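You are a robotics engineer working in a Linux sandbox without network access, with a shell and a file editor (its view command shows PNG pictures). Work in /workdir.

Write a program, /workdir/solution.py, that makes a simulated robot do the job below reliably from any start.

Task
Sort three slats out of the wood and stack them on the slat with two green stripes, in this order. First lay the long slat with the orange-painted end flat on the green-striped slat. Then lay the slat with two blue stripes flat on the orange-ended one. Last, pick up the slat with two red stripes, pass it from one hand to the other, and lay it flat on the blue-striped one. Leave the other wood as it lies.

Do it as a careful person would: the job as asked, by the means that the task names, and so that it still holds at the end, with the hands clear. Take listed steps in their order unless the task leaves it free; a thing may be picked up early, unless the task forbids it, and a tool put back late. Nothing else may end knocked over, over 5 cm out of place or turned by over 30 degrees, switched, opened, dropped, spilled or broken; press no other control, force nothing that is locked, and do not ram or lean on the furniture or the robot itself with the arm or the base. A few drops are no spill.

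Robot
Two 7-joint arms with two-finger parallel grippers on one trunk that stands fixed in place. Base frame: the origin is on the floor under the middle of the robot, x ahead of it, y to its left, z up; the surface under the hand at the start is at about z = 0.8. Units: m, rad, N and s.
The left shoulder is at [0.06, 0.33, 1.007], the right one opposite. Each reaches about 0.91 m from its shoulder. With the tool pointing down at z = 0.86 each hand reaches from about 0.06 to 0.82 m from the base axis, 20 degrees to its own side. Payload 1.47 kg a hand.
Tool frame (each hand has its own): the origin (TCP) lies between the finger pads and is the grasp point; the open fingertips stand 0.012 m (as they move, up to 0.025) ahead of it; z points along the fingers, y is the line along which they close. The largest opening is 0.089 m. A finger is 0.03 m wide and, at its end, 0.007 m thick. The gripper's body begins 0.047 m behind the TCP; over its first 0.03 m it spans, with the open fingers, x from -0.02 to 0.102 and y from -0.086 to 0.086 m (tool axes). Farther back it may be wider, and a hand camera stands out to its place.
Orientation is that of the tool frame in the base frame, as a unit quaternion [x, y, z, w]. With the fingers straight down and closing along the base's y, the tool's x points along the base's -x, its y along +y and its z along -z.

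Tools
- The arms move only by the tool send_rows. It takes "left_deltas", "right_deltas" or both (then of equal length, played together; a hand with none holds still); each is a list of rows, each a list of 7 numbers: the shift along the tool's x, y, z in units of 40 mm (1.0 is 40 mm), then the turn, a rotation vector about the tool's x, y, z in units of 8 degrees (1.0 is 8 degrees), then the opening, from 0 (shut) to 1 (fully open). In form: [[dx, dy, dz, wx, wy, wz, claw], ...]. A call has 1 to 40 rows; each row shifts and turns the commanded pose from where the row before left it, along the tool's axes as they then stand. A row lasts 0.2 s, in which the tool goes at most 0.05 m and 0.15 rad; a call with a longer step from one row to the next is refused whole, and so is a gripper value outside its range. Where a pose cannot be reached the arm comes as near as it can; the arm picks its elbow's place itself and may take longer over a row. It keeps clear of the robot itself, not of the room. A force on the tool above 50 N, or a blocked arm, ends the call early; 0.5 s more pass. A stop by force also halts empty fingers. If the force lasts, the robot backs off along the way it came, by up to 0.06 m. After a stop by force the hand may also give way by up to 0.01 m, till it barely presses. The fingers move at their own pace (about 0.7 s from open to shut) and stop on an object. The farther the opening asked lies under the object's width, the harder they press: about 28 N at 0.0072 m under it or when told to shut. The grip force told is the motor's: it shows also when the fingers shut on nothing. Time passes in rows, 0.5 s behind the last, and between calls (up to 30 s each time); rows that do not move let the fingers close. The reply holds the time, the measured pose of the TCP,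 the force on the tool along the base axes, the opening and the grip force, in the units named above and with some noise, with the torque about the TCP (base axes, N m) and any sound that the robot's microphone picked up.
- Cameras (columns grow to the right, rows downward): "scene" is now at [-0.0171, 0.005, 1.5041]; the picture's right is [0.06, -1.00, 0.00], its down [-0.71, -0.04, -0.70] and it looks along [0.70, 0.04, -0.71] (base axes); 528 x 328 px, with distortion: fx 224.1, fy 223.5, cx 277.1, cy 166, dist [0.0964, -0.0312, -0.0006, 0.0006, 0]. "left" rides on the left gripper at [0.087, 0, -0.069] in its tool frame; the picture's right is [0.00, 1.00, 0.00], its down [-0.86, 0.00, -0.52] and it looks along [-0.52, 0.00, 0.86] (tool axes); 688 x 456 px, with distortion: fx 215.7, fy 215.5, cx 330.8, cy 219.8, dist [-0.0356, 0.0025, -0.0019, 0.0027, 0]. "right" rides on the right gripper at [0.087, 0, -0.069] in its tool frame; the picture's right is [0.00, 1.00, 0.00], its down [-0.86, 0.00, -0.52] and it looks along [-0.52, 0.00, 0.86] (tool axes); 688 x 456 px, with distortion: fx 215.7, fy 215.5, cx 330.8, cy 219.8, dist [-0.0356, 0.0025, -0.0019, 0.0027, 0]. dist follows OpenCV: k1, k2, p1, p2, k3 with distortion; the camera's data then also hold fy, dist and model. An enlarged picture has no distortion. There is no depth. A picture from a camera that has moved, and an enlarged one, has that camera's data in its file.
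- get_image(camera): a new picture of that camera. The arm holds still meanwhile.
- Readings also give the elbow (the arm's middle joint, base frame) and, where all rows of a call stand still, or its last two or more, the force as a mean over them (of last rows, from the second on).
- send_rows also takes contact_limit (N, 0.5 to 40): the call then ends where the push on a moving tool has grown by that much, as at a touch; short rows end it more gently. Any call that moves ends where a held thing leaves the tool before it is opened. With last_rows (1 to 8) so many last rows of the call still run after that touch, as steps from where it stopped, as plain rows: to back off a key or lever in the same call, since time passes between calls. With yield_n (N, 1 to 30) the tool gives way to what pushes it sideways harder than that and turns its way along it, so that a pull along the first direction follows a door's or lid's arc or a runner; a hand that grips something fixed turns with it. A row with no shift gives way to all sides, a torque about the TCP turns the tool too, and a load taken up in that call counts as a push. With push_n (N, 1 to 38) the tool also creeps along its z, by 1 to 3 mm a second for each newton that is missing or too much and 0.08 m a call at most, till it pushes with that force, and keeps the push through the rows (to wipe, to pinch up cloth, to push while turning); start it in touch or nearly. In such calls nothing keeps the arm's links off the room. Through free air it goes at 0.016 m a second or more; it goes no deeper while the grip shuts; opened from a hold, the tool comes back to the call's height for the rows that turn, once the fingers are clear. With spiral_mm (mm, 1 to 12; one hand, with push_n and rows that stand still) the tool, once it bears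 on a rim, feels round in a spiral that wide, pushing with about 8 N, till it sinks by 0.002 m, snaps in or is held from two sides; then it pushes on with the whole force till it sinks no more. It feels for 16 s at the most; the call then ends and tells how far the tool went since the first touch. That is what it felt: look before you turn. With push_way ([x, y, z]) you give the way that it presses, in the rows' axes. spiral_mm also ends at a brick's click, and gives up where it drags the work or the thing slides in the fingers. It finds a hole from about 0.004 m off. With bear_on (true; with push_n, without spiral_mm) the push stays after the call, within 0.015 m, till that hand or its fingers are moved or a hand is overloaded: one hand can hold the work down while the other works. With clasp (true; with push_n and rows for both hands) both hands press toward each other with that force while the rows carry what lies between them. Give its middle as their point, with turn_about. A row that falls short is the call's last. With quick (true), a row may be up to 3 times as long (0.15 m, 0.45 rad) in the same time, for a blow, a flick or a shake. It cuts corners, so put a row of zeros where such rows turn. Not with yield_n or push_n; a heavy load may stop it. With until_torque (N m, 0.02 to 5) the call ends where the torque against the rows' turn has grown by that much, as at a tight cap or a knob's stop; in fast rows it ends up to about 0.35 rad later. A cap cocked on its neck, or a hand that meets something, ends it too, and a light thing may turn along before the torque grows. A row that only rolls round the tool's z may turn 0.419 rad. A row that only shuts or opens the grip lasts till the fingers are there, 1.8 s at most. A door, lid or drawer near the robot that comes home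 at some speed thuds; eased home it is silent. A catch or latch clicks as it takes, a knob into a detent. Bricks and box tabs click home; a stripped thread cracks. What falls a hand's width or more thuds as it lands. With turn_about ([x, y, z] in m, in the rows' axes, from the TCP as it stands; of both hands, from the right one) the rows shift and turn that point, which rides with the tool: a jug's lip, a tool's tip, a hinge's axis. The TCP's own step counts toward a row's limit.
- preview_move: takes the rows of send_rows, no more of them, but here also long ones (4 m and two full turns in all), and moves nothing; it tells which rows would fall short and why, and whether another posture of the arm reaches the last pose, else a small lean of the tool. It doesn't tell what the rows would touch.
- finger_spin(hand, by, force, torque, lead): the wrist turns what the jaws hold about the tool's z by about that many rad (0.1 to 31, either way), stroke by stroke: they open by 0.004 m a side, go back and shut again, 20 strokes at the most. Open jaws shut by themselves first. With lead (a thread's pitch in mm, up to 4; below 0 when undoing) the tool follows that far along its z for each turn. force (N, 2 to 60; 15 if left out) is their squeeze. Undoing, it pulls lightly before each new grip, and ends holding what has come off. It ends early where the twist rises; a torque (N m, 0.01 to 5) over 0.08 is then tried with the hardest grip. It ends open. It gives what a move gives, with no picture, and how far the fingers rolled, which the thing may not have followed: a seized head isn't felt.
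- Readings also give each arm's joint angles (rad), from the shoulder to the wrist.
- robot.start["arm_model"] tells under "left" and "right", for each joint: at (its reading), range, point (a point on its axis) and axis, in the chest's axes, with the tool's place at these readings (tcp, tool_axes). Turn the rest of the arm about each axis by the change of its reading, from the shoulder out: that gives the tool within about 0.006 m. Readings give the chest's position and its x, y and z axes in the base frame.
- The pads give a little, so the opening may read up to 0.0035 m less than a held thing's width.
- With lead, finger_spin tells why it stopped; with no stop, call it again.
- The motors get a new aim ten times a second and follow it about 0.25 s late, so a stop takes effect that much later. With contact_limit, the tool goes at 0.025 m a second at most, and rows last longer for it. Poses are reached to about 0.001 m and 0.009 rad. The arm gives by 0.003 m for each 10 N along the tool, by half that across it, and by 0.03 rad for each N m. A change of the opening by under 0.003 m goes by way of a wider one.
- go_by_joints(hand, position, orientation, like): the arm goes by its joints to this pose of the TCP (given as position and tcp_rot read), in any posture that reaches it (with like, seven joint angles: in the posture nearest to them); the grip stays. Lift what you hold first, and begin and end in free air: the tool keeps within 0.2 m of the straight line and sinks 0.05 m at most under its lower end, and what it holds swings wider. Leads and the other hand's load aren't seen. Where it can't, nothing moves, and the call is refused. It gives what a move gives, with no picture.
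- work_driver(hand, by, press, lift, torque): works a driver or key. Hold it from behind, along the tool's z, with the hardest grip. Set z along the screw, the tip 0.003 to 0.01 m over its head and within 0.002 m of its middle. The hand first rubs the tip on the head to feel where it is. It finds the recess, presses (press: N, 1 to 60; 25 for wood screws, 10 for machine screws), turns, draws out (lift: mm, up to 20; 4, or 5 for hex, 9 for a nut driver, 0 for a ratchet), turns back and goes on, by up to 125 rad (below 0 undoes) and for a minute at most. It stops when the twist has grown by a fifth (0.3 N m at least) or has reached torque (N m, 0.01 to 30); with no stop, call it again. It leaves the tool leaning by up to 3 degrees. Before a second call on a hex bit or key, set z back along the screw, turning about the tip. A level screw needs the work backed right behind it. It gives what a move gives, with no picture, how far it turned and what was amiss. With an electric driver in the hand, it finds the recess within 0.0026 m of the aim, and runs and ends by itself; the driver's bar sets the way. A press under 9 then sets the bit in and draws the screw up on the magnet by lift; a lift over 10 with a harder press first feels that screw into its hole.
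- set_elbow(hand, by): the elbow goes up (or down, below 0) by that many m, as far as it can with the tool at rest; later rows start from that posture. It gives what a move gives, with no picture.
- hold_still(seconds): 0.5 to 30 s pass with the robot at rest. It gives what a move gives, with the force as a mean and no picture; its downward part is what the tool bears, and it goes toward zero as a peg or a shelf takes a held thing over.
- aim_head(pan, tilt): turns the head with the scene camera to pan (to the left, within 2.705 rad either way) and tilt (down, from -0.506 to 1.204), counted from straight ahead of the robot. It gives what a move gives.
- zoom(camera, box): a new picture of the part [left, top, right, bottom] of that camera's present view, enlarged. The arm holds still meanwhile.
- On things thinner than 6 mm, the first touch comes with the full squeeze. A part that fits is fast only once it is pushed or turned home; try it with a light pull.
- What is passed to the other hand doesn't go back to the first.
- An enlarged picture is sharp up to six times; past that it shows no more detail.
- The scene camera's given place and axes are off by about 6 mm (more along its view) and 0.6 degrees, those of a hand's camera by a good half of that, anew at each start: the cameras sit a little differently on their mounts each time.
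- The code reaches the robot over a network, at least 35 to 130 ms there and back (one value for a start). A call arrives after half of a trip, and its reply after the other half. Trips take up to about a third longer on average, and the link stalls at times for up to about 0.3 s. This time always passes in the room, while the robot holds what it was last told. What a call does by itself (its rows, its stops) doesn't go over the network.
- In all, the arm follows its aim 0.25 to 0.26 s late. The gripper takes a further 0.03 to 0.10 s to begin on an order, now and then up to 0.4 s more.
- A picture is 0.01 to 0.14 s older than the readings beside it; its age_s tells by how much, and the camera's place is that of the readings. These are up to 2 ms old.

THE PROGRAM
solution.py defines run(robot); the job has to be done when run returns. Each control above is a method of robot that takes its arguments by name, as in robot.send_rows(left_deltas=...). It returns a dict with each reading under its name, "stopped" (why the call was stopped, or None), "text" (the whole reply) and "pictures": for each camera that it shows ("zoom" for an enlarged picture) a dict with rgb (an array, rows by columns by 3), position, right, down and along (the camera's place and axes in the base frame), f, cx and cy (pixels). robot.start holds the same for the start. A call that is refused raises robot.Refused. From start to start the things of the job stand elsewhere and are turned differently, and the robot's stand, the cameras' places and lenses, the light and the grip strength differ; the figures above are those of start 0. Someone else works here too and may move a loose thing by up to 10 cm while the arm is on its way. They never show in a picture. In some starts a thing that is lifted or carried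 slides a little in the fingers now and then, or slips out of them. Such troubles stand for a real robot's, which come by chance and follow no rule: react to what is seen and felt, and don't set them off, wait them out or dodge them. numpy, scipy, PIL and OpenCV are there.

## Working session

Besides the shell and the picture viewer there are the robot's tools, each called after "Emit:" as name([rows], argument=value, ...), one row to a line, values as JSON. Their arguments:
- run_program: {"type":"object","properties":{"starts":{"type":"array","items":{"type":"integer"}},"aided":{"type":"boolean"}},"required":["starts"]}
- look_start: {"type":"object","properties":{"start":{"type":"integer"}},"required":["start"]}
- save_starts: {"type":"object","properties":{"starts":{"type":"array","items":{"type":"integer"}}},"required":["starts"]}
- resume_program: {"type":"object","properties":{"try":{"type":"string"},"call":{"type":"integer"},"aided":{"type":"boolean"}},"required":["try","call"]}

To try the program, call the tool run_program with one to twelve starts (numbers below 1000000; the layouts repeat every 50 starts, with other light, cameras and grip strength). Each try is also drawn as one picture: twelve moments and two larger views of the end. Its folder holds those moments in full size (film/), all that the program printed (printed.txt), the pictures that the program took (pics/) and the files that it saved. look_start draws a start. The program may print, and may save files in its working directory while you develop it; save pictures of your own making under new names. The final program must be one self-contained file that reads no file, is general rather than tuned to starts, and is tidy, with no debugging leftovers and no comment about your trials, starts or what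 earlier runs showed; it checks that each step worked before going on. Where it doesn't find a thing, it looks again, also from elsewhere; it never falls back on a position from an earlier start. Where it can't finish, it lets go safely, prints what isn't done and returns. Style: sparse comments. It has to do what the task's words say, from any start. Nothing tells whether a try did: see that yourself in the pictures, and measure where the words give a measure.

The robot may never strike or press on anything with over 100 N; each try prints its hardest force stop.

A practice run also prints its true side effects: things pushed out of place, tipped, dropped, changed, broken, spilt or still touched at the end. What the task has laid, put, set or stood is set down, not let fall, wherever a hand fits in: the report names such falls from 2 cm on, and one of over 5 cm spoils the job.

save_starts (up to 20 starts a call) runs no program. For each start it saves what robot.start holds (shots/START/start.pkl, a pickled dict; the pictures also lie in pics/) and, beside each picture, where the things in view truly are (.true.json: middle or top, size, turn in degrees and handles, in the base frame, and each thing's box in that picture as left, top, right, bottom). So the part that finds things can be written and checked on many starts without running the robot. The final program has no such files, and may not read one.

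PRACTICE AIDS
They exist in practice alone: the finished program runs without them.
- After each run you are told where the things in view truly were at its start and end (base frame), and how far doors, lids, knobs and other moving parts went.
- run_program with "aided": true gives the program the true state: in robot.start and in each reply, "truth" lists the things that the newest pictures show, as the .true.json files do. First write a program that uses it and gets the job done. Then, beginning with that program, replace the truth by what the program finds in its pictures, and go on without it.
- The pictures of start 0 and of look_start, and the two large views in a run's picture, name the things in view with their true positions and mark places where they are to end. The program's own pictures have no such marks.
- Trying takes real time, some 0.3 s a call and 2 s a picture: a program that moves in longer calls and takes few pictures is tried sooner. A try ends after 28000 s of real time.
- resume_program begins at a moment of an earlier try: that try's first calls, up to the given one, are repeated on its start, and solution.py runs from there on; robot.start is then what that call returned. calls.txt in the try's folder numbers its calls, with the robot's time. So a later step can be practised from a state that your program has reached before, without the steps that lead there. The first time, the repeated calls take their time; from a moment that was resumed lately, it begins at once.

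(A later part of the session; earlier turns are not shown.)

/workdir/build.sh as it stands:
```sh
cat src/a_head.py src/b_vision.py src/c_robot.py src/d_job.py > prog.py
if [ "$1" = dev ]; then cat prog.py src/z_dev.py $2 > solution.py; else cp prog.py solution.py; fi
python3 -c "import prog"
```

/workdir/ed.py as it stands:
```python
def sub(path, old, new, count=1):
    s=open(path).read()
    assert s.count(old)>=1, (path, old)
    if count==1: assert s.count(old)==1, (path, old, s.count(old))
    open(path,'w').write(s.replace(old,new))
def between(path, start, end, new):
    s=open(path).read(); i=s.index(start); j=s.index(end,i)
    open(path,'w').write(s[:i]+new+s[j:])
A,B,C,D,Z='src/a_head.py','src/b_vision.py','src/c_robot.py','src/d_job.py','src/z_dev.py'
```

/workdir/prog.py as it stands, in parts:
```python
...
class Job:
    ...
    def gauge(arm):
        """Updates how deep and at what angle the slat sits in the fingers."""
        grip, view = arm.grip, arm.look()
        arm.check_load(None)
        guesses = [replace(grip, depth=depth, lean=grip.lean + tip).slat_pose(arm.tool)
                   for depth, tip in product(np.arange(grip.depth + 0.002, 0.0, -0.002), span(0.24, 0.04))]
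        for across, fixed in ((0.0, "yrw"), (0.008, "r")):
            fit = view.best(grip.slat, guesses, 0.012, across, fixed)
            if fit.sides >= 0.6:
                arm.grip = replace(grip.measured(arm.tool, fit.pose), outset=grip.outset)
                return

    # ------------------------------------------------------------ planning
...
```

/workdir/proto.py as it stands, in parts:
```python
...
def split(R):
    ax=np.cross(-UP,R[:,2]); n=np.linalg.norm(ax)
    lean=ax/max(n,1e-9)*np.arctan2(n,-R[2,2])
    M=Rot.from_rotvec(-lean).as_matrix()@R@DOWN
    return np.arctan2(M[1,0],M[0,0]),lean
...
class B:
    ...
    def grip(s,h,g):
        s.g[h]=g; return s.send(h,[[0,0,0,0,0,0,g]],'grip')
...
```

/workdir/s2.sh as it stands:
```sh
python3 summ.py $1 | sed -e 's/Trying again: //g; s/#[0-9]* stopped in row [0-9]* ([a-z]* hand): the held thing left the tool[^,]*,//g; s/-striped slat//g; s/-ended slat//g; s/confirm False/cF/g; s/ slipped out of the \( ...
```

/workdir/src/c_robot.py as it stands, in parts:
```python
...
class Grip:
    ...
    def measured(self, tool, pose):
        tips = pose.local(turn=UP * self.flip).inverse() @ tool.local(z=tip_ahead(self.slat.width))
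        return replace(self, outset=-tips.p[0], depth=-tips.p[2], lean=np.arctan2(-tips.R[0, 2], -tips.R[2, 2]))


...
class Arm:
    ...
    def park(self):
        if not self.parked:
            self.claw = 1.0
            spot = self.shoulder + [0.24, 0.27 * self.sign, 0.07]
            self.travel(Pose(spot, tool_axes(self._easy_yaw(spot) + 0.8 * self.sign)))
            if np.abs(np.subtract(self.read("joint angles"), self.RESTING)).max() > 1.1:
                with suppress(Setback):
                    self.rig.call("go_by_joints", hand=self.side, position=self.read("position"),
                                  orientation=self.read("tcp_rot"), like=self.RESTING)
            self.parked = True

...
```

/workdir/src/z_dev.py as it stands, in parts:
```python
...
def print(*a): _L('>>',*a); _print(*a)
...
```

```bash
cd /workdir && n=$(grep -n "slipped" runs/018_start54/log.txt | head -1 | cut -d: -f1); sed -n "$((n-32)),$((n+40))p" runs/018_start54/log.txt | grep -v "get_image\|zoom" | cut -c1-210; echo; echo =======; n=$(grep -n "slipped" runs/018_start58/log.txt | head -1 | cut -d: -f1); sed -n "$((n-22)),$((n+30))p" runs/018_start58/log.txt | grep -v "get_image\|zoom" | cut -c1-210
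```

```text
  #81 right 184.3 3 [0.6739, -0.3355, 0.8732] F [0.6, -0.4, 0.5] op 0.0885 q [-0.1, 0.4, 0.0, 1.8, 0.2, 0.7, -0.6]  
  #82 right 186.0 6 [0.6666, -0.3432, 1.0076] F [-0.6, -0.7, 0.7] op 0.0885 q [-0.0, 0.5, -0.0, 1.3, 0.0, 1.4, -0.4]  
best red-st n99 [ 0.6795 -0.3372  0.8153] yaw -66.8 pitch 0.0 roll 0.0 sides 1.00 ends 2 mark 1.00 sc 2.07
best red-st n405 [ 0.6796 -0.3373  0.8154] yaw -66.8 pitch -0.0 roll 0.4 sides 1.00 ends 2 mark 1.00 sc 2.07
best red-st n513 [ 0.6796 -0.3373  0.8154] yaw -66.9 pitch -0.0 roll 0.4 sides 1.00 ends 2 mark 1.00 sc 2.07
choose_grip flip 3 outset 0.0200 lean 0.000 depth 0.0135
plan_slide [ 0. -0.  0.]
  #84 right 193.8 14 [0.6874, -0.3545, 0.8939] F [0.2, -0.3, 0.0] op 0.0885 q [0.1, 0.6, -0.2, 1.4, 0.2, 1.1, 1.0]  
best red-st n15 [ 0.68   -0.337   0.8154] yaw -66.9 pitch 0.0 roll -0.0 sides 1.00 ends 1 mark 0.23 sc 1.76
confirm True
  #86 right 196.7 9 [0.6875, -0.3564, 0.8508] F [-0.6, -0.1, -0.1] op 0.0001 q [0.1, 0.7, -0.2, 1.5, 0.2, 1.0, 1.0]  
  #87 right 199.1 12 [0.6881, -0.355, 0.8395] F [-0.4, 0.4, -0.1] op 0.0001 q [0.1, 0.7, -0.2, 1.5, 0.2, 1.0, 1.0] stopped in row 9 (right hand): touch; the commanded pose now lies on t 
  #88 right 200.1 2 [0.6878, -0.3561, 0.8493] F [0.2, -0.6, 0.6] op 0.0001 q [0.1, 0.7, -0.2, 1.5, 0.2, 1.0, 1.0]  
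  #89 right 201.4 1 [0.6881, -0.3557, 0.8496] F [-0.5, -0.3, 0.8] op 0.0891 q [0.1, 0.7, -0.2, 1.5, 0.2, 1.0, 1.0]  
best red-st n15 [ 0.6784 -0.3336  0.8156] yaw -66.8 pitch 0.0 roll 0.0 sides 1.00 ends 0 mark 0.11 sc 1.38
confirm True
  #91 right 202.9 2 [0.6874, -0.3546, 0.8412] F [-0.6, 0.2, -0.1] op 0.0891 q [0.1, 0.7, -0.2, 1.5, 0.2, 1.0, 1.0]  
  #92 right 204.6 6 [0.6872, -0.3564, 0.8197] F [0.1, 0.0, -0.9] op 0.0891 q [0.1, 0.7, -0.2, 1.5, 0.2, 1.0, 1.0]  
  #93 right 205.8 1 [0.6872, -0.3563, 0.8198] F [0.7, 0.2, -0.8] op 0.073 q [0.1, 0.7, -0.2, 1.5, 0.2, 1.0, 1.0]  
      T red-st [0.679, -0.337, 0.807] -67.0 0 [0.8, 0.815]
grasp ('held', 'flip 3 outset 0.0205 lean -0.002 depth 0.0131')
  #94 right 207.1 4 [0.6877, -0.3563, 0.8597] F [-0.4, -0.4, -2.5] op 0.073 q [0.1, 0.7, -0.2, 1.4, 0.2, 1.1, 1.0]  
      T red-st [0.679, -0.337, 0.847] -67.0 0 [0.839, 0.855]
best red-st n104 [ 0.6789 -0.3357  0.8553] yaw -66.7 pitch 0.4 roll -0.2 sides 1.00 ends 0 mark 0.00 sc 0.98
gauge (True, 'flip 3 outset 0.0205 lean -0.007 depth 0.0134', 'dz 0.8 tilt 0.4/0 N28')
  #96 right 210.1 9 [0.5291, -0.2474, 0.8606] F [-0.7, 2.2, 0.5] op 0.0 q [0.4, 0.2, -0.2, 2.2, 0.1, 0.8, 1.4] stopped in row 8 (right hand): the held thing left the tool; the comma 
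      T red-st [0.641, -0.311, 0.807] -69.0 0 [0.8, 0.815]
  #97 hold_still 
>> Trying again: the red-striped slat slipped out of the right hand.
  #98 right 215.2 15 [0.2997, -0.601, 1.0764] F [-0.1, 0.1, 0.3] op 0.0889 q [-0.0, -0.5, -0.6, 2.1, -0.3, 1.5, 1.1]  
  #99 set_elbow 216.6 [0.3, -0.6009, 1.077] q [-0.7, -0.4, -0.1, 2.1, -0.0, 1.4, 0.8] swivel 0.04 
best red-st n444 [ 0.6384 -0.3116  0.8169] yaw -69.1 pitch -0.2 roll 0.1 sides 1.00 ends 2 mark 1.00 sc 2.12
  #101 right 222.3 16 [0.6233, -0.3173, 1.0073] F [0.1, -0.6, -0.2] op 0.0889 q [-0.2, 0.3, 0.3, 1.5, -0.1, 1.3, -0.3]  
best red-st n99 [ 0.641  -0.3108  0.8157] yaw -68.9 pitch 0.0 roll 0.0 sides 1.00 ends 2 mark 1.00 sc 2.08
best red-st n405 [ 0.6411 -0.3111  0.8159] yaw -68.9 pitch -0.1 roll 0.5 sides 1.00 ends 2 mark 1.00 sc 2.08
best red-st n513 [ 0.6409 -0.3106  0.8158] yaw -68.9 pitch 0.1 roll 0.5 sides 1.00 ends 2 mark 1.00 sc 2.08
choose_grip flip 3 outset 0.0200 lean 0.000 depth 0.0135
plan_slide [ 0. -0.  0.]
  #103 right 231.2 14 [0.647, -0.3307, 0.8965] F [-0.5, 0.8, -0.1] op 0.0889 q [-0.1, 0.5, 0.1, 1.6, -0.0, 1.0, 1.2]  
best red-st n15 [ 0.6414 -0.3107  0.8152] yaw -68.8 pitch 0.0 roll 0.0 sides 1.00 ends 1 mark 0.51 sc 1.75
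confirm True
  #105 right 234.2 10 [0.6485, -0.3291, 0.8497] F [-0.2, -0.4, 0.1] op 0.0001 q [-0.1, 0.5, 0.1, 1.7, -0.0, 1.0, 1.2]  
  #106 right 236.4 11 [0.6491, -0.3288, 0.8393] F [-1.4, -0.7, 0.5] op 0.0001 q [-0.1, 0.5, 0.1, 1.7, -0.0, 0.9, 1.2] stopped in row 8 (right hand): touch; the commanded pose now lies on t 
  #107 right 237.3 2 [0.6489, -0.3299, 0.8496] F [-0.5, -0.3, -0.3] op 0.0001 q [-0.1, 0.5, 0.1, 1.7, -0.0, 0.9, 1.2]  
  #108 right 238.7 1 [0.649, -0.3301, 0.8496] F [0.5, -0.3, -0.4] op 0.0888 q [-0.1, 0.5, 0.1, 1.7, -0.0, 0.9, 1.2]  
best red-st n15 [ 0.6398 -0.3072  0.8156] yaw -68.8 pitch 0.0 roll -0.0 sides 1.00 ends 0 mark 0.17 sc 1.35
confirm True
  #110 right 240.1 2 [0.6481, -0.3288, 0.8405] F [0.1, -0.1, 0.4] op 0.0888 q [-0.1, 0.5, 0.1, 1.7, -0.0, 0.9, 1.2]  
  #111 right 241.8 6 [0.6485, -0.3294, 0.8191] F [0.5, 0.6, 0.6] op 0.0888 q [-0.1, 0.6, 0.1, 1.7, -0.0, 0.9, 1.2]  
  #112 right 243.3 1 [0.6478, -0.3297, 0.8191] F [0.1, 0.5, 1.1] op 0.0729 q [-0.1, 0.6, 0.1, 1.7, -0.0, 0.9, 1.2]  
grasp ('held', 'flip 3 outset 0.0201 lean 0.004 depth 0.0136')
  #113 right 244.6 4 [0.6488, -0.3297, 0.8586] F [0.6, 0.7, -2.8] op 0.0729 q [-0.1, 0.5, 0.1, 1.7, -0.0, 1.0, 1.2]  
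      T red-st [0.641, -0.311, 0.847] -69.0 0 [0.838, 0.856]
best red-st n104 [ 0.6408 -0.3088  0.8554] yaw -68.8 pitch -0.2 roll 0.2 sides 1.00 ends 0 mark 0.00 sc 0.94
gauge (True, 'flip 3 outset 0.0201 lean -0.001 depth 0.0143', 'dz 0.9 tilt 0.3/0 N28')
  #115 right 247.7 8 [0.4891, -0.2214, 0.8581] F [-0.3, 0.0, -2.0] op 0.0729 q [0.1, 0.1, 0.1, 2.3, -0.0, 0.8, 1.5]  
      T red-st [0.483, -0.202, 0.847] -72.0 0 [0.839, 0.855]
best blue-s n3 [ 0.3315 -0.1252  0.845 ] yaw -72.7 pitch 0.0 roll 0.0 sides 1.00 ends 2 mark 1.00 sc 2.05
check_base [ 0.3315 -0.1252  0.845 ] yaw -72.0 pitch 0.0 roll 0.0
  #117 left 252.8 21 [0.4549, -0.1199, 0.9183] F [-0.3, 0.0, -1.4] op 0.0885 q [-1.2, -0.8, 1.8, 1.9, 1.3, 1.0, 1.9]  
      T red-st [0.483, -0.201, 0.847] -72.0 0 [0.839, 0.855]
  #118 set_elbow 254.3 [0.4554, -0.1202, 0.9184] q [-1.8, -0.3, 2.6, 2.0, 0.7, 0.6, 2.2] swivel 0.21 

=======
confirm True
  #16 left 57.6 11 [0.7601, 0.4441, 0.8967] F [-0.1, 0.3, -0.2] op 0.0 q [-0.3, 0.9, 0.4, 1.0, -0.3, 1.2, 0.4]  
  #17 left 59.9 11 [0.7608, 0.4437, 0.8865] F [-0.1, 0.1, 1.2] op 0.0 q [-0.3, 0.9, 0.3, 1.0, -0.3, 1.2, 0.4] stopped in row 8 (left hand): touch; the commanded pose now lies on th 
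  #18 left 60.8 2 [0.7604, 0.443, 0.8954] F [-0.4, 0.1, 0.4] op 0.0 q [-0.3, 0.9, 0.3, 1.0, -0.3, 1.2, 0.4]  
  #19 left 63.0 1 [0.7607, 0.4429, 0.8959] F [-0.3, -0.1, 0.1] op 0.0889 q [-0.3, 0.9, 0.3, 1.0, -0.3, 1.2, 0.4]  
best orange n25 [0.7622 0.4439 0.8613] yaw -155.5 pitch 0.0 roll 0.0 sides 1.00 ends 0 mark 0.00 sc 0.99
confirm True
  #21 left 64.8 2 [0.7598, 0.4439, 0.8885] F [0.1, -0.8, -1.2] op 0.0889 q [-0.3, 0.9, 0.3, 1.0, -0.3, 1.2, 0.4]  
  #22 left 66.4 5 [0.7595, 0.4435, 0.8702] F [-0.2, -0.3, -1.1] op 0.0889 q [-0.3, 0.9, 0.3, 1.0, -0.3, 1.2, 0.4]  
  #23 left 68.1 1 [0.7595, 0.4434, 0.8703] F [-0.2, 0.4, 0.8] op 0.0556 q [-0.3, 0.9, 0.3, 1.0, -0.3, 1.2, 0.4]  
      T orange [0.757, 0.442, 0.853] 24.0 2 [0.845, 0.862]
grasp ('held', 'flip 0 outset -0.0006 lean 0.097 depth 0.0122')
  #24 left 69.5 4 [0.7596, 0.443, 0.9112] F [-0.4, 1.0, -1.7] op 0.0556 q [-0.3, 0.9, 0.3, 0.9, -0.3, 1.3, 0.4]  
      T orange [0.758, 0.442, 0.894] 25.0 2 [0.885, 0.902]
best orange n104 [0.7625 0.4443 0.8993] yaw -155.3 pitch 1.5 roll -0.1 sides 0.22 ends 0 mark 0.00 sc 0.55
best orange n104 [0.7624 0.4434 0.9017] yaw -155.7 pitch -0.3 roll -0.1 sides 0.57 ends 0 mark 0.00 sc 0.66
gauge (True, 'flip 0 outset -0.0006 lean 0.097 depth 0.0122', 'dz 0.3 tilt 0.1/2 N22')
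  #26 left 73.7 20 [0.6057, 0.2818, 0.9116] F [-0.4, -3.5, 0.6] op 0.0 q [-0.2, 0.3, 0.4, 1.9, -0.2, 1.0, 1.1] stopped in row 11 (left hand): the held thing left the tool; the comma 
      T orange [0.65, 0.392, 0.853] 26.0 3 [0.843, 0.862]
  #27 hold_still 
>> Trying again: the orange-ended slat slipped out of the left hand.
  #28 left 78.8 15 [0.2999, 0.6007, 1.0754] F [0.7, 0.2, 0.6] op 0.089 q [-0.7, -0.4, -0.1, 2.1, -0.1, 1.4, 0.9]  
best orange n532 [0.6419 0.3992 0.8546] yaw -153.3 pitch -0.9 roll 0.3 sides 0.95 ends 2 mark 0.00 sc 2.06
  #30 left 83.6 11 [0.6431, 0.3955, 1.1038] F [-1.1, 0.9, 0.1] op 0.089 q [-0.3, 0.5, 0.3, 1.0, -0.1, 1.6, 2.0]  
best orange n117 [0.6436 0.391  0.8689] yaw -154.0 pitch 0.0 roll 0.0 sides 0.89 ends 2 mark 0.00 sc 1.31
best orange n441 [0.6446 0.3914 0.8681] yaw -154.1 pitch 0.1 roll 0.5 sides 0.89 ends 2 mark 0.00 sc 1.32
best orange n399 [0.6507 0.3926 0.8619] yaw -154.1 pitch 0.2 roll 5.7 sides 0.95 ends 2 mark 0.00 sc 1.45
choose_grip flip 0 outset 0.0000 lean 0.000 depth 0.0135
  #32 left 91.9 13 [0.6439, 0.3914, 0.9543] F [0.3, 0.8, 0.9] op 0.089 q [-0.5, 0.5, 0.5, 1.5, -0.2, 1.2, 0.5]  
best orange n25 [0.6473 0.3893 0.8615] yaw -154.1 pitch 0.0 roll 0.1 sides 0.95 ends 1 mark 0.00 sc 1.31
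confirm True
  #34 left 95.4 12 [0.6451, 0.3877, 0.8962] F [0.3, 0.4, -0.4] op 0.0 q [-0.5, 0.5, 0.5, 1.6, -0.3, 1.1, 0.5]  
  #35 left 97.7 11 [0.6453, 0.3884, 0.8849] F [0.3, 0.6, 0.9] op 0.0 q [-0.5, 0.5, 0.5, 1.6, -0.3, 1.1, 0.5] stopped in row 9 (left hand): touch; the commanded pose now lies on th 
  #36 left 98.7 2 [0.6443, 0.3882, 0.8944] F [-0.3, 1.0, -0.1] op 0.0 q [-0.5, 0.5, 0.5, 1.6, -0.3, 1.1, 0.5]  
  #37 left 100.0 1 [0.6453, 0.3888, 0.8944] F [0.3, -0.1, 0.5] op 0.0889 q [-0.5, 0.5, 0.5, 1.6, -0.3, 1.1, 0.5]  
best orange n25 [0.6474 0.3897 0.8609] yaw -154.1 pitch 0.0 roll -0.0 sides 1.00 ends 0 mark 0.00 sc 0.97
confirm True
  #39 left 101.4 2 [0.6451, 0.3883, 0.887] F [-0.1, -0.3, 0.4] op 0.0889 q [-0.5, 0.5, 0.5, 1.6, -0.3, 1.1, 0.5]  
  #40 left 103.0 5 [0.6438, 0.3882, 0.869] F [0.5, 0.4, 0.9] op 0.0889 q [-0.5, 0.5, 0.5, 1.7, -0.3, 1.0, 0.5]  
  #41 left 104.7 1 [0.644, 0.3883, 0.8694] F [0.5, -0.2, -0.1] op 0.0557 q [-0.5, 0.5, 0.5, 1.7, -0.3, 1.0, 0.5]  
      T orange [0.651, 0.392, 0.853] 26.0 3 [0.843, 0.863]
grasp ('held', 'flip 0 outset -0.0009 lean -0.001 depth 0.0130')
  #42 left 106.1 4 [0.644, 0.3879, 0.9093] F [1.0, 0.8, -3.2] op 0.0557 q [-0.5, 0.5, 0.5, 1.6, -0.2, 1.1, 0.5]  
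      T orange [0.651, 0.391, 0.893] 26.0 3 [0.883, 0.902]
best orange n104 [0.6443 0.388  0.9022] yaw -153.8 pitch -0.6 roll 0.2 sides 0.62 ends 0 mark 0.00 sc 0.70
gauge (True, 'flip 0 outset -0.0009 lean -0.012 depth 0.0147', 'dz 1.7 tilt 0.6/3 N23')
```

```bash
cd /workdir && sh s2.sh 018 600; grep -h "^gauge" runs/018_*/log.txt | sed -e 's/.*dz \([-0-9.]*\) tilt \([0-9.]*\)\/\([0-9]*\).*/\1 \2 \3/' | python3 -c "
import sys,numpy as np
A=np.array([[float(x) for x in l.split()] for l in sys.stdin if len(l.split())==3]); print(len(A),A[:,0].mean(),A[:,0].std(),np.sort(A[:,0])[[0,1,2,-3,-2,-1]])"
```

```text
018_start17 qmax [2.7 2.3 0.5 2.5] elb 3 | drag40, drag60
018_start25 qmax [0.8 0.9 0.8 2.7] elb 1 | d4.8, d4.3, drag40, d7.6, d7.5, drag40
018_start29 qmax [0.7 0.7 0.8 2.6] elb 2 | drag40, d10.2, d9.6, drag60
018_start51 qmax [0.7 0.7 0.5 2.6] elb 2 | drag40, d10.0, d9.7, drag40
018_start53 qmax [1.7 2.7 0.4 2.8] elb 2 | drag40, drag60
018_start54 qmax [2.3 2.6 1.3 2.8] elb 3 | d8.0, d8.5, drag50, drag40,  #96 the red FELL r
018_start55 qmax [2.4 2.7 1.3 2.5] elb 7 | drag40, drag40
018_start56 qmax [0.7 0.8 0.5 2.8] elb 4 | drag40, drag40
018_start57 qmax [0.8 0.6 0.6 2.3] elb 1 | drag40, drag40
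018_start58 qmax [0.7 1.  0.7 2.9] elb 4 |  #26 the orange FELL l, d10.2, drag40, drag60
018_start59 qmax [2.3 2.3 1.  2.5] elb 6 | drag40, drag40
018_start60 qmax [1.6 1.3 0.8 2.5] elb 5 | drag40, drag40
134 0.735820895522388 1.0603718712013341 [-2.7 -2.4 -1.6  2.8  3.1  6.5]
```

```bash
cd /workdir && grep -H "^gauge" runs/018_*/log.txt | grep -E "dz (-2|[2-9])" | cut -c1-200; for s in 55 59 60 54; do echo $s; grep -E "^  #[0-9]+ (left|set_elbow|go_by)" runs/018_start$s/log.txt | sed -e 's/F \[[^]]*\]//' | tail -22 | head -8| cut -c1-150; done
```

```text
runs/018_start51/log.txt:gauge (True, 'flip 3 outset 0.0003 lean -0.009 depth 0.0100', 'dz -2.7 tilt 0.7/0 N27')
runs/018_start51/log.txt:gauge (True, 'flip 3 outset 0.0003 lean -0.019 depth 0.0097', 'dz -2.4 tilt 0.6/1 N29')
runs/018_start51/log.txt:gauge (True, 'flip 0 outset 0.0516 lean -0.450 depth 0.0240', 'dz 2.0 tilt 0.2/0 N28')
runs/018_start53/log.txt:gauge (True, 'flip 0 outset 0.0004 lean 0.029 depth 0.0153', 'dz 2.4 tilt 1.6/2 N28')
runs/018_start53/log.txt:gauge (True, 'flip 0 outset 0.0542 lean -0.432 depth 0.0216', 'dz 2.2 tilt 0.2/1 N28')
runs/018_start54/log.txt:gauge (True, 'flip 0 outset 0.0005 lean -0.075 depth 0.0194', 'dz 6.5 tilt 4.2/1 N28')
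runs/018_start55/log.txt:gauge (True, 'flip 0 outset -0.0023 lean 0.015 depth 0.0158', 'dz 2.5 tilt 0.8/2 N28')
runs/018_start57/log.txt:gauge (True, 'flip 0 outset -0.0003 lean -0.055 depth 0.0175', 'dz 3.1 tilt 3.0/2 N28')
runs/018_start57/log.txt:gauge (True, 'flip 0 outset -0.0003 lean 0.011 depth 0.0158', 'dz 2.0 tilt 0.1/2 N28')
runs/018_start59/log.txt:gauge (True, 'flip 0 outset 0.0530 lean -0.445 depth 0.0238', 'dz 2.2 tilt 0.4/0 N22')
runs/018_start59/log.txt:gauge (True, 'flip 0 outset 0.0530 lean -0.528 depth 0.0247', 'dz 2.7 tilt 5.1/5 N22')
runs/018_start59/log.txt:gauge (True, 'flip 0 outset 0.0530 lean -0.529 depth 0.0249', 'dz 2.8 tilt 0.3/1 N21')
55
  #32 left 79.9 1 [0.3686, -0.131, 0.8393]  op 0.0887 q [0.3, 0.6, 0.8, 1.8, -0.5, 0.9, 0.0]  
  #33 left 81.5 5 [0.3687, -0.1313, 0.9101]  op 0.0887 q [0.2, 0.5, 0.9, 1.8, -0.4, 1.1, -0.1]  
  #34 left 85.1 15 [0.3717, -0.1326, 1.0795]  op 0.0887 q [0.1, 0.5, 1.2, 1.3, -0.5, 1.6, -1.6]  
  #35 set_elbow 86.2 [0.3724, -0.1319, 1.0794] q [0.3, 0.4, 0.9, 1.3, -0.3, 1.5, -1.7] swivel 0.38 
  #38 left 99.6 35 [0.3023, 0.6005, 1.0766]  op 0.0887 q [-1.2, -0.4, 0.3, 2.1, 0.1, 1.4, 0.7]  
  #75 set_elbow 168.8 [0.7331, -0.403, 0.9979] q [0.1, 0.7, -0.4, 1.0, 0.3, 1.4, -0.6] swivel 0.31 
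  #87 set_elbow 197.0 [0.7354, -0.4069, 0.891] q [0.1, 0.9, -0.4, 1.0, 0.3, 1.3, 0.9] swivel 0.33 
  #101 left 219.7 22 [0.4927, -0.1287, 0.9201]  op 0.0887 q [-1.4, -0.8, 1.9, 1.8, 1.3, 1.0, 1.9]  
59
  #31 left 79.3 3 [0.3893, -0.1179, 0.8485]  op 0.0554 q [0.2, 0.6, 0.8, 1.8, -0.5, 1.0, -0.1]  
  #32 left 81.5 14 [0.3883, -0.1173, 0.8384]  op 0.0554 q [0.2, 0.6, 0.8, 1.8, -0.5, 0.9, -0.1] stopped in row 8 (left hand): touch; the commanded pos
  #33 left 83.4 1 [0.3884, -0.1173, 0.8384]  op 0.0889 q [0.2, 0.6, 0.8, 1.8, -0.5, 0.9, -0.1]  
  #34 left 85.1 5 [0.3884, -0.1175, 0.9087]  op 0.0889 q [0.2, 0.5, 0.9, 1.8, -0.4, 1.1, -0.2]  
  #35 left 88.7 15 [0.3846, -0.1183, 1.0803]  op 0.0889 q [0.4, 0.3, 0.7, 1.4, -0.2, 1.5, 1.2]  
  #38 left 97.8 20 [0.2982, 0.6019, 1.0824]  op 0.0889 q [-0.4, -0.4, -0.3, 2.1, -0.1, 1.4, 0.9]  
  #86 set_elbow 196.9 [0.7379, -0.4034, 0.893] q [0.2, 0.9, -0.5, 1.0, 0.4, 1.3, 0.9] swivel 0.44 
  #100 left 219.9 22 [0.5121, -0.1219, 0.9248]  op 0.0889 q [0.2, 0.4, 0.6, 1.8, 0.1, 0.6, 2.4]  
60
  #33 left 82.0 14 [0.3283, -0.1146, 0.8401]  op 0.0551 q [0.2, 0.5, 0.9, 2.0, -0.5, 0.9, -0.1] stopped in row 7 (left hand): touch; the commanded pos
  #34 left 83.2 1 [0.3283, -0.114, 0.8401]  op 0.089 q [0.2, 0.5, 0.9, 2.0, -0.5, 0.9, -0.1]  
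  #35 left 85.0 5 [0.3299, -0.1156, 0.9087]  op 0.089 q [0.2, 0.4, 0.9, 1.9, -0.3, 1.0, -0.1]  
  #36 left 88.6 15 [0.3311, -0.1137, 1.0812]  op 0.089 q [-0.0, 0.4, 1.3, 1.5, -0.3, 1.5, -1.7]  
  #37 set_elbow 89.6 [0.331, -0.1133, 1.0803] q [0.0, 0.3, 1.2, 1.5, -0.3, 1.5, -1.8] swivel 0.36 
  #40 left 102.3 36 [0.2978, 0.5995, 1.0795]  op 0.089 q [-1.6, -0.5, 0.5, 2.1, 0.2, 1.5, 0.6]  
  #41 go_by_joints 104.3 [0.2977, 0.5995, 1.0788] q [-0.4, -0.4, -0.3, 2.1, -0.1, 1.4, 0.9] swivel 0.18 
  #92 set_elbow 206.6 [0.6836, -0.3055, 0.8938] q [0.3, 0.6, -0.4, 1.4, 0.3, 1.1, 1.1] swivel 0.24 
54
  #28 left 75.8 7 [0.3312, -0.1274, 0.8697]  op 0.0554 q [0.5, 0.4, 0.6, 1.9, -0.3, 0.9, -0.0]  
  #30 left 78.0 3 [0.3318, -0.1269, 0.8544]  op 0.0554 q [0.5, 0.4, 0.6, 1.9, -0.3, 0.9, -0.0]  
  #31 left 80.2 14 [0.332, -0.1263, 0.8448]  op 0.0554 q [0.5, 0.4, 0.6, 2.0, -0.3, 0.9, -0.0] stopped in row 8 (left hand): touch; the commanded pose
  #32 left 81.3 1 [0.332, -0.1263, 0.8448]  op 0.0885 q [0.5, 0.4, 0.6, 2.0, -0.3, 0.9, -0.0]  
  #33 left 82.8 5 [0.3317, -0.1256, 0.9147]  op 0.0885 q [0.5, 0.3, 0.6, 1.9, -0.2, 1.0, -0.1]  
  #34 left 86.4 15 [0.3333, -0.1266, 1.0802]  op 0.0885 q [0.3, 0.3, 0.8, 1.5, -0.2, 1.5, -1.7]  
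  #37 left 98.5 35 [0.3034, 0.6008, 1.0799]  op 0.0885 q [-1.1, -0.4, 0.2, 2.1, 0.1, 1.4, 0.7]  
  #99 set_elbow 216.6 [0.3, -0.6009, 1.077] q [-0.7, -0.4, -0.1, 2.1, -0.0, 1.4, 0.8] swivel 0.04 
```

```bash
cd /workdir && python3 - <<'E'
from ed import *
sub(C,"self.RESTING)).max() > 1.1:","self.RESTING)).max() > 0.5:")
sub(D,"""            if fit.sides >= 0.6:
                arm.grip = replace(grip.measured(arm.tool, fit.pose), outset=grip.outset)
                return
""","""            seen = grip.measured(arm.tool, fit.pose)
            if fit.sides >= 0.6 and seen.depth < grip.depth + 0.0035:
                arm.grip = replace(seen, outset=grip.outset)
                return
""")
E
sh build.sh dev; grep -E "^  #[0-9]+ (left|set_elbow|go_by)" runs/018_start59/log.txt | sed -e 's/F \[[^]]*\]//' | tail -15 | cut -c1-150; cat x_drop.py; grep -c . runs/018_*/printed.txt | head -3
```

```text
  #100 left 219.9 22 [0.5121, -0.1219, 0.9248]  op 0.0889 q [0.2, 0.4, 0.6, 1.8, 0.1, 0.6, 2.4]  
  #102 left 222.9 8 [0.5127, -0.1494, 0.8992]  op 0.0889 q [0.3, 0.5, 0.5, 1.7, 0.0, 0.6, 2.5]  
  #103 left 225.6 10 [0.5148, -0.149, 0.8515]  op 0.0889 q [0.3, 0.6, 0.5, 1.8, -0.0, 0.5, 2.5]  
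  #104 left 227.1 1 [0.5148, -0.1493, 0.8518]  op 0.0729 q [0.3, 0.6, 0.5, 1.8, 0.0, 0.5, 2.5]  
  #109 set_elbow 236.3 [0.2963, -0.5995, 1.075] q [-0.4, -0.4, -0.3, 2.1, -0.1, 1.4, 0.9] swivel 0.18 
  #111 left 240.1 8 [0.3749, -0.0505, 0.8893]  op 0.0729 q [-0.3, -0.0, 1.2, 2.4, 0.9, 0.4, 1.8]  
  #113 left 243.2 6 [0.377, -0.0508, 0.8619]  op 0.0729 q [-0.3, 0.2, 1.2, 2.5, 0.7, 0.2, 2.0]  
  #114 left 245.2 14 [0.3768, -0.0509, 0.8529]  op 0.0729 q [-0.3, 0.2, 1.1, 2.5, 0.6, 0.2, 2.0] stopped in row 7 (left hand): touch; the commanded po
  #115 left 246.2 1 [0.3771, -0.0517, 0.8524]  op 0.0889 q [-0.3, 0.2, 1.1, 2.5, 0.6, 0.2, 2.0]  
  #116 left 247.8 5 [0.3754, -0.0519, 0.922]  op 0.0889 q [-0.4, -0.2, 1.2, 2.4, 1.0, 0.6, 1.8]  
  #117 left 251.6 16 [0.3723, -0.1156, 1.0535]  op 0.0889 q [-1.3, -0.4, 2.0, 1.5, 0.4, 1.5, 0.9]  
  #118 set_elbow 252.6 [0.3724, -0.1155, 1.0536] q [-1.4, -0.4, 2.1, 1.5, 0.3, 1.4, 0.9] swivel 0.36 
  #120 left 262.8 19 [0.3005, 0.602, 1.0787]  op 0.0889 q [-2.3, 1.2, 2.3, 2.0, -0.9, 2.0, 1.7]  
  #121 set_elbow 264.3 [0.3009, 0.6013, 1.079] q [-3.0, 0.6, 2.4, 2.1, -0.4, 1.5, 1.2] swivel 0.50 
  #122 go_by_joints 268.2 [0.301, 0.6014, 1.0793] q [-0.4, -0.4, -0.3, 2.1, -0.1, 1.4, 0.9] swivel 0.18 

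# ---- practice only: let each slat fall once at a random place near the stack, to test the recovery
_done=set(); _carry=Job.carry; _rng=[]
def _dropping(self,arm,pose):
    slat=arm.grip.slat
    if not _rng: _rng.append(np.random.default_rng(int(abs(self.rig.robot.start['right_position'][1])*1e4)+SEED))
    rng=_rng[0]
    if slat not in _done and np.linalg.norm((pose.p-self.goal(slat).p)[:2])<0.01:
        _done.add(slat); f=self.stack_frame()
        y=rng.choice([-0.06,-0.05,-0.04,-0.035,-0.03,-0.015]); x=rng.uniform(-0.08,0.08); w=rng.choice([0,0,0.1,-0.1,0.3,-0.3])
        spot=Pose(pose.p+f.R@[x,y,0],rotation(UP*w)@pose.R)
        _L('>> TEST DROP',slat.name,round(x,3),y,w)
        _carry(self,arm,spot); arm.claw=1.0
        self.rig.call('send_rows',**{arm.side+'_deltas':[[0,0,0,0,0,0,1.0]]}); self.rig.call('hold_still',seconds=0.8)
        fallen,arm.grip=arm.load,None
        raise Dropped(slat,fallen,arm)
    _carry(self,arm,pose)
Job.carry=_dropping
SEED=0
runs/018_start17/printed.txt:4
runs/018_start25/printed.txt:4
runs/018_start29/printed.txt:4
```

View /workdir/runs/018_start58/film.png

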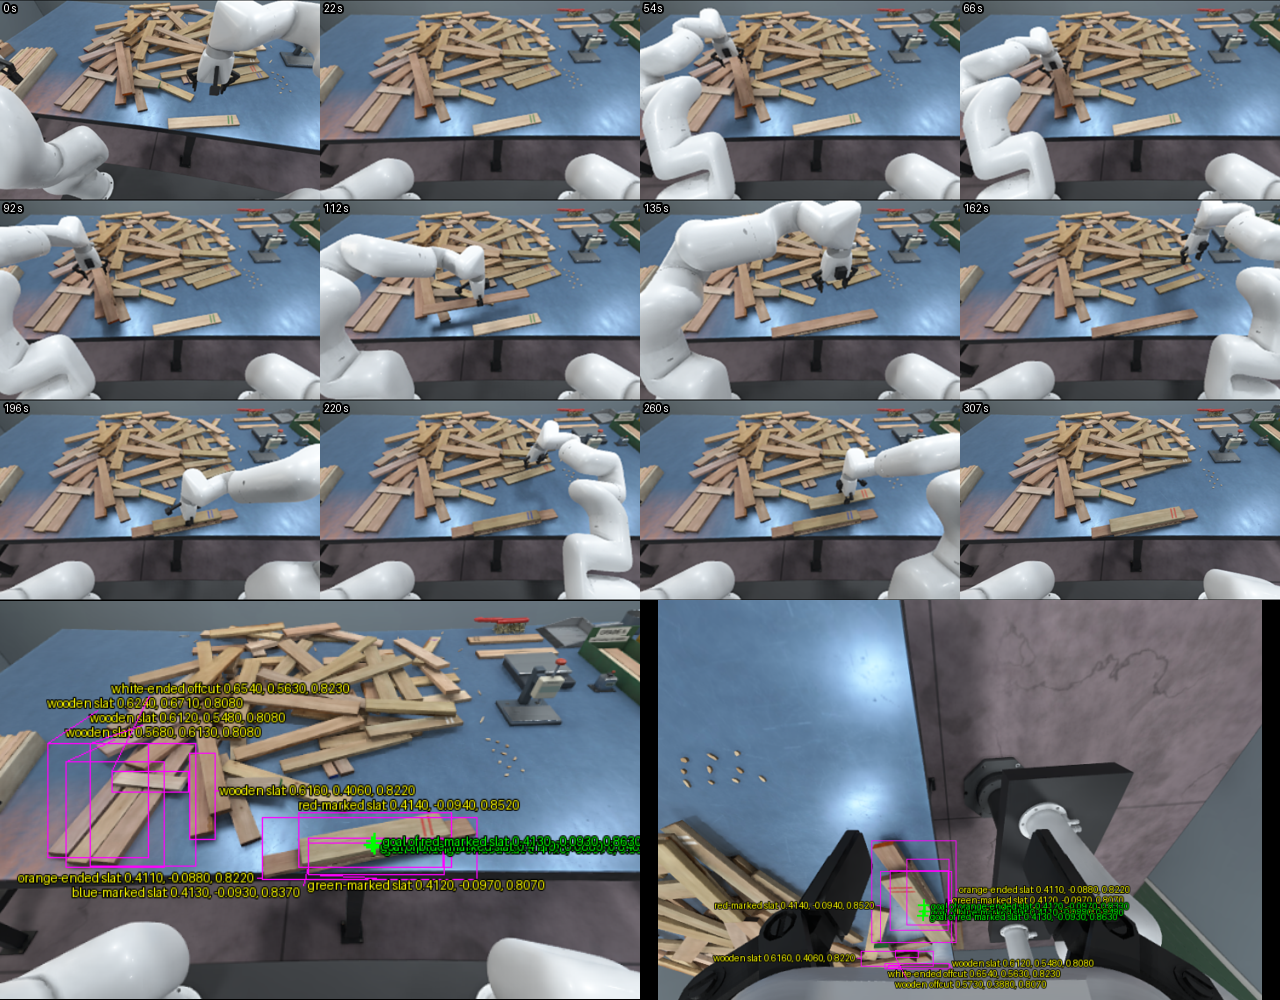

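```bash
cd /workdir && python3 - <<'E'
from ed import *
sub(D,"if fit.sides >= 0.6 and seen.depth < grip.depth + 0.0035:","if fit.sides >= 0.6 and 0.0 < seen.depth < grip.depth + 0.0035:")
E
sh build.sh dev
```

```text
(no output)
```

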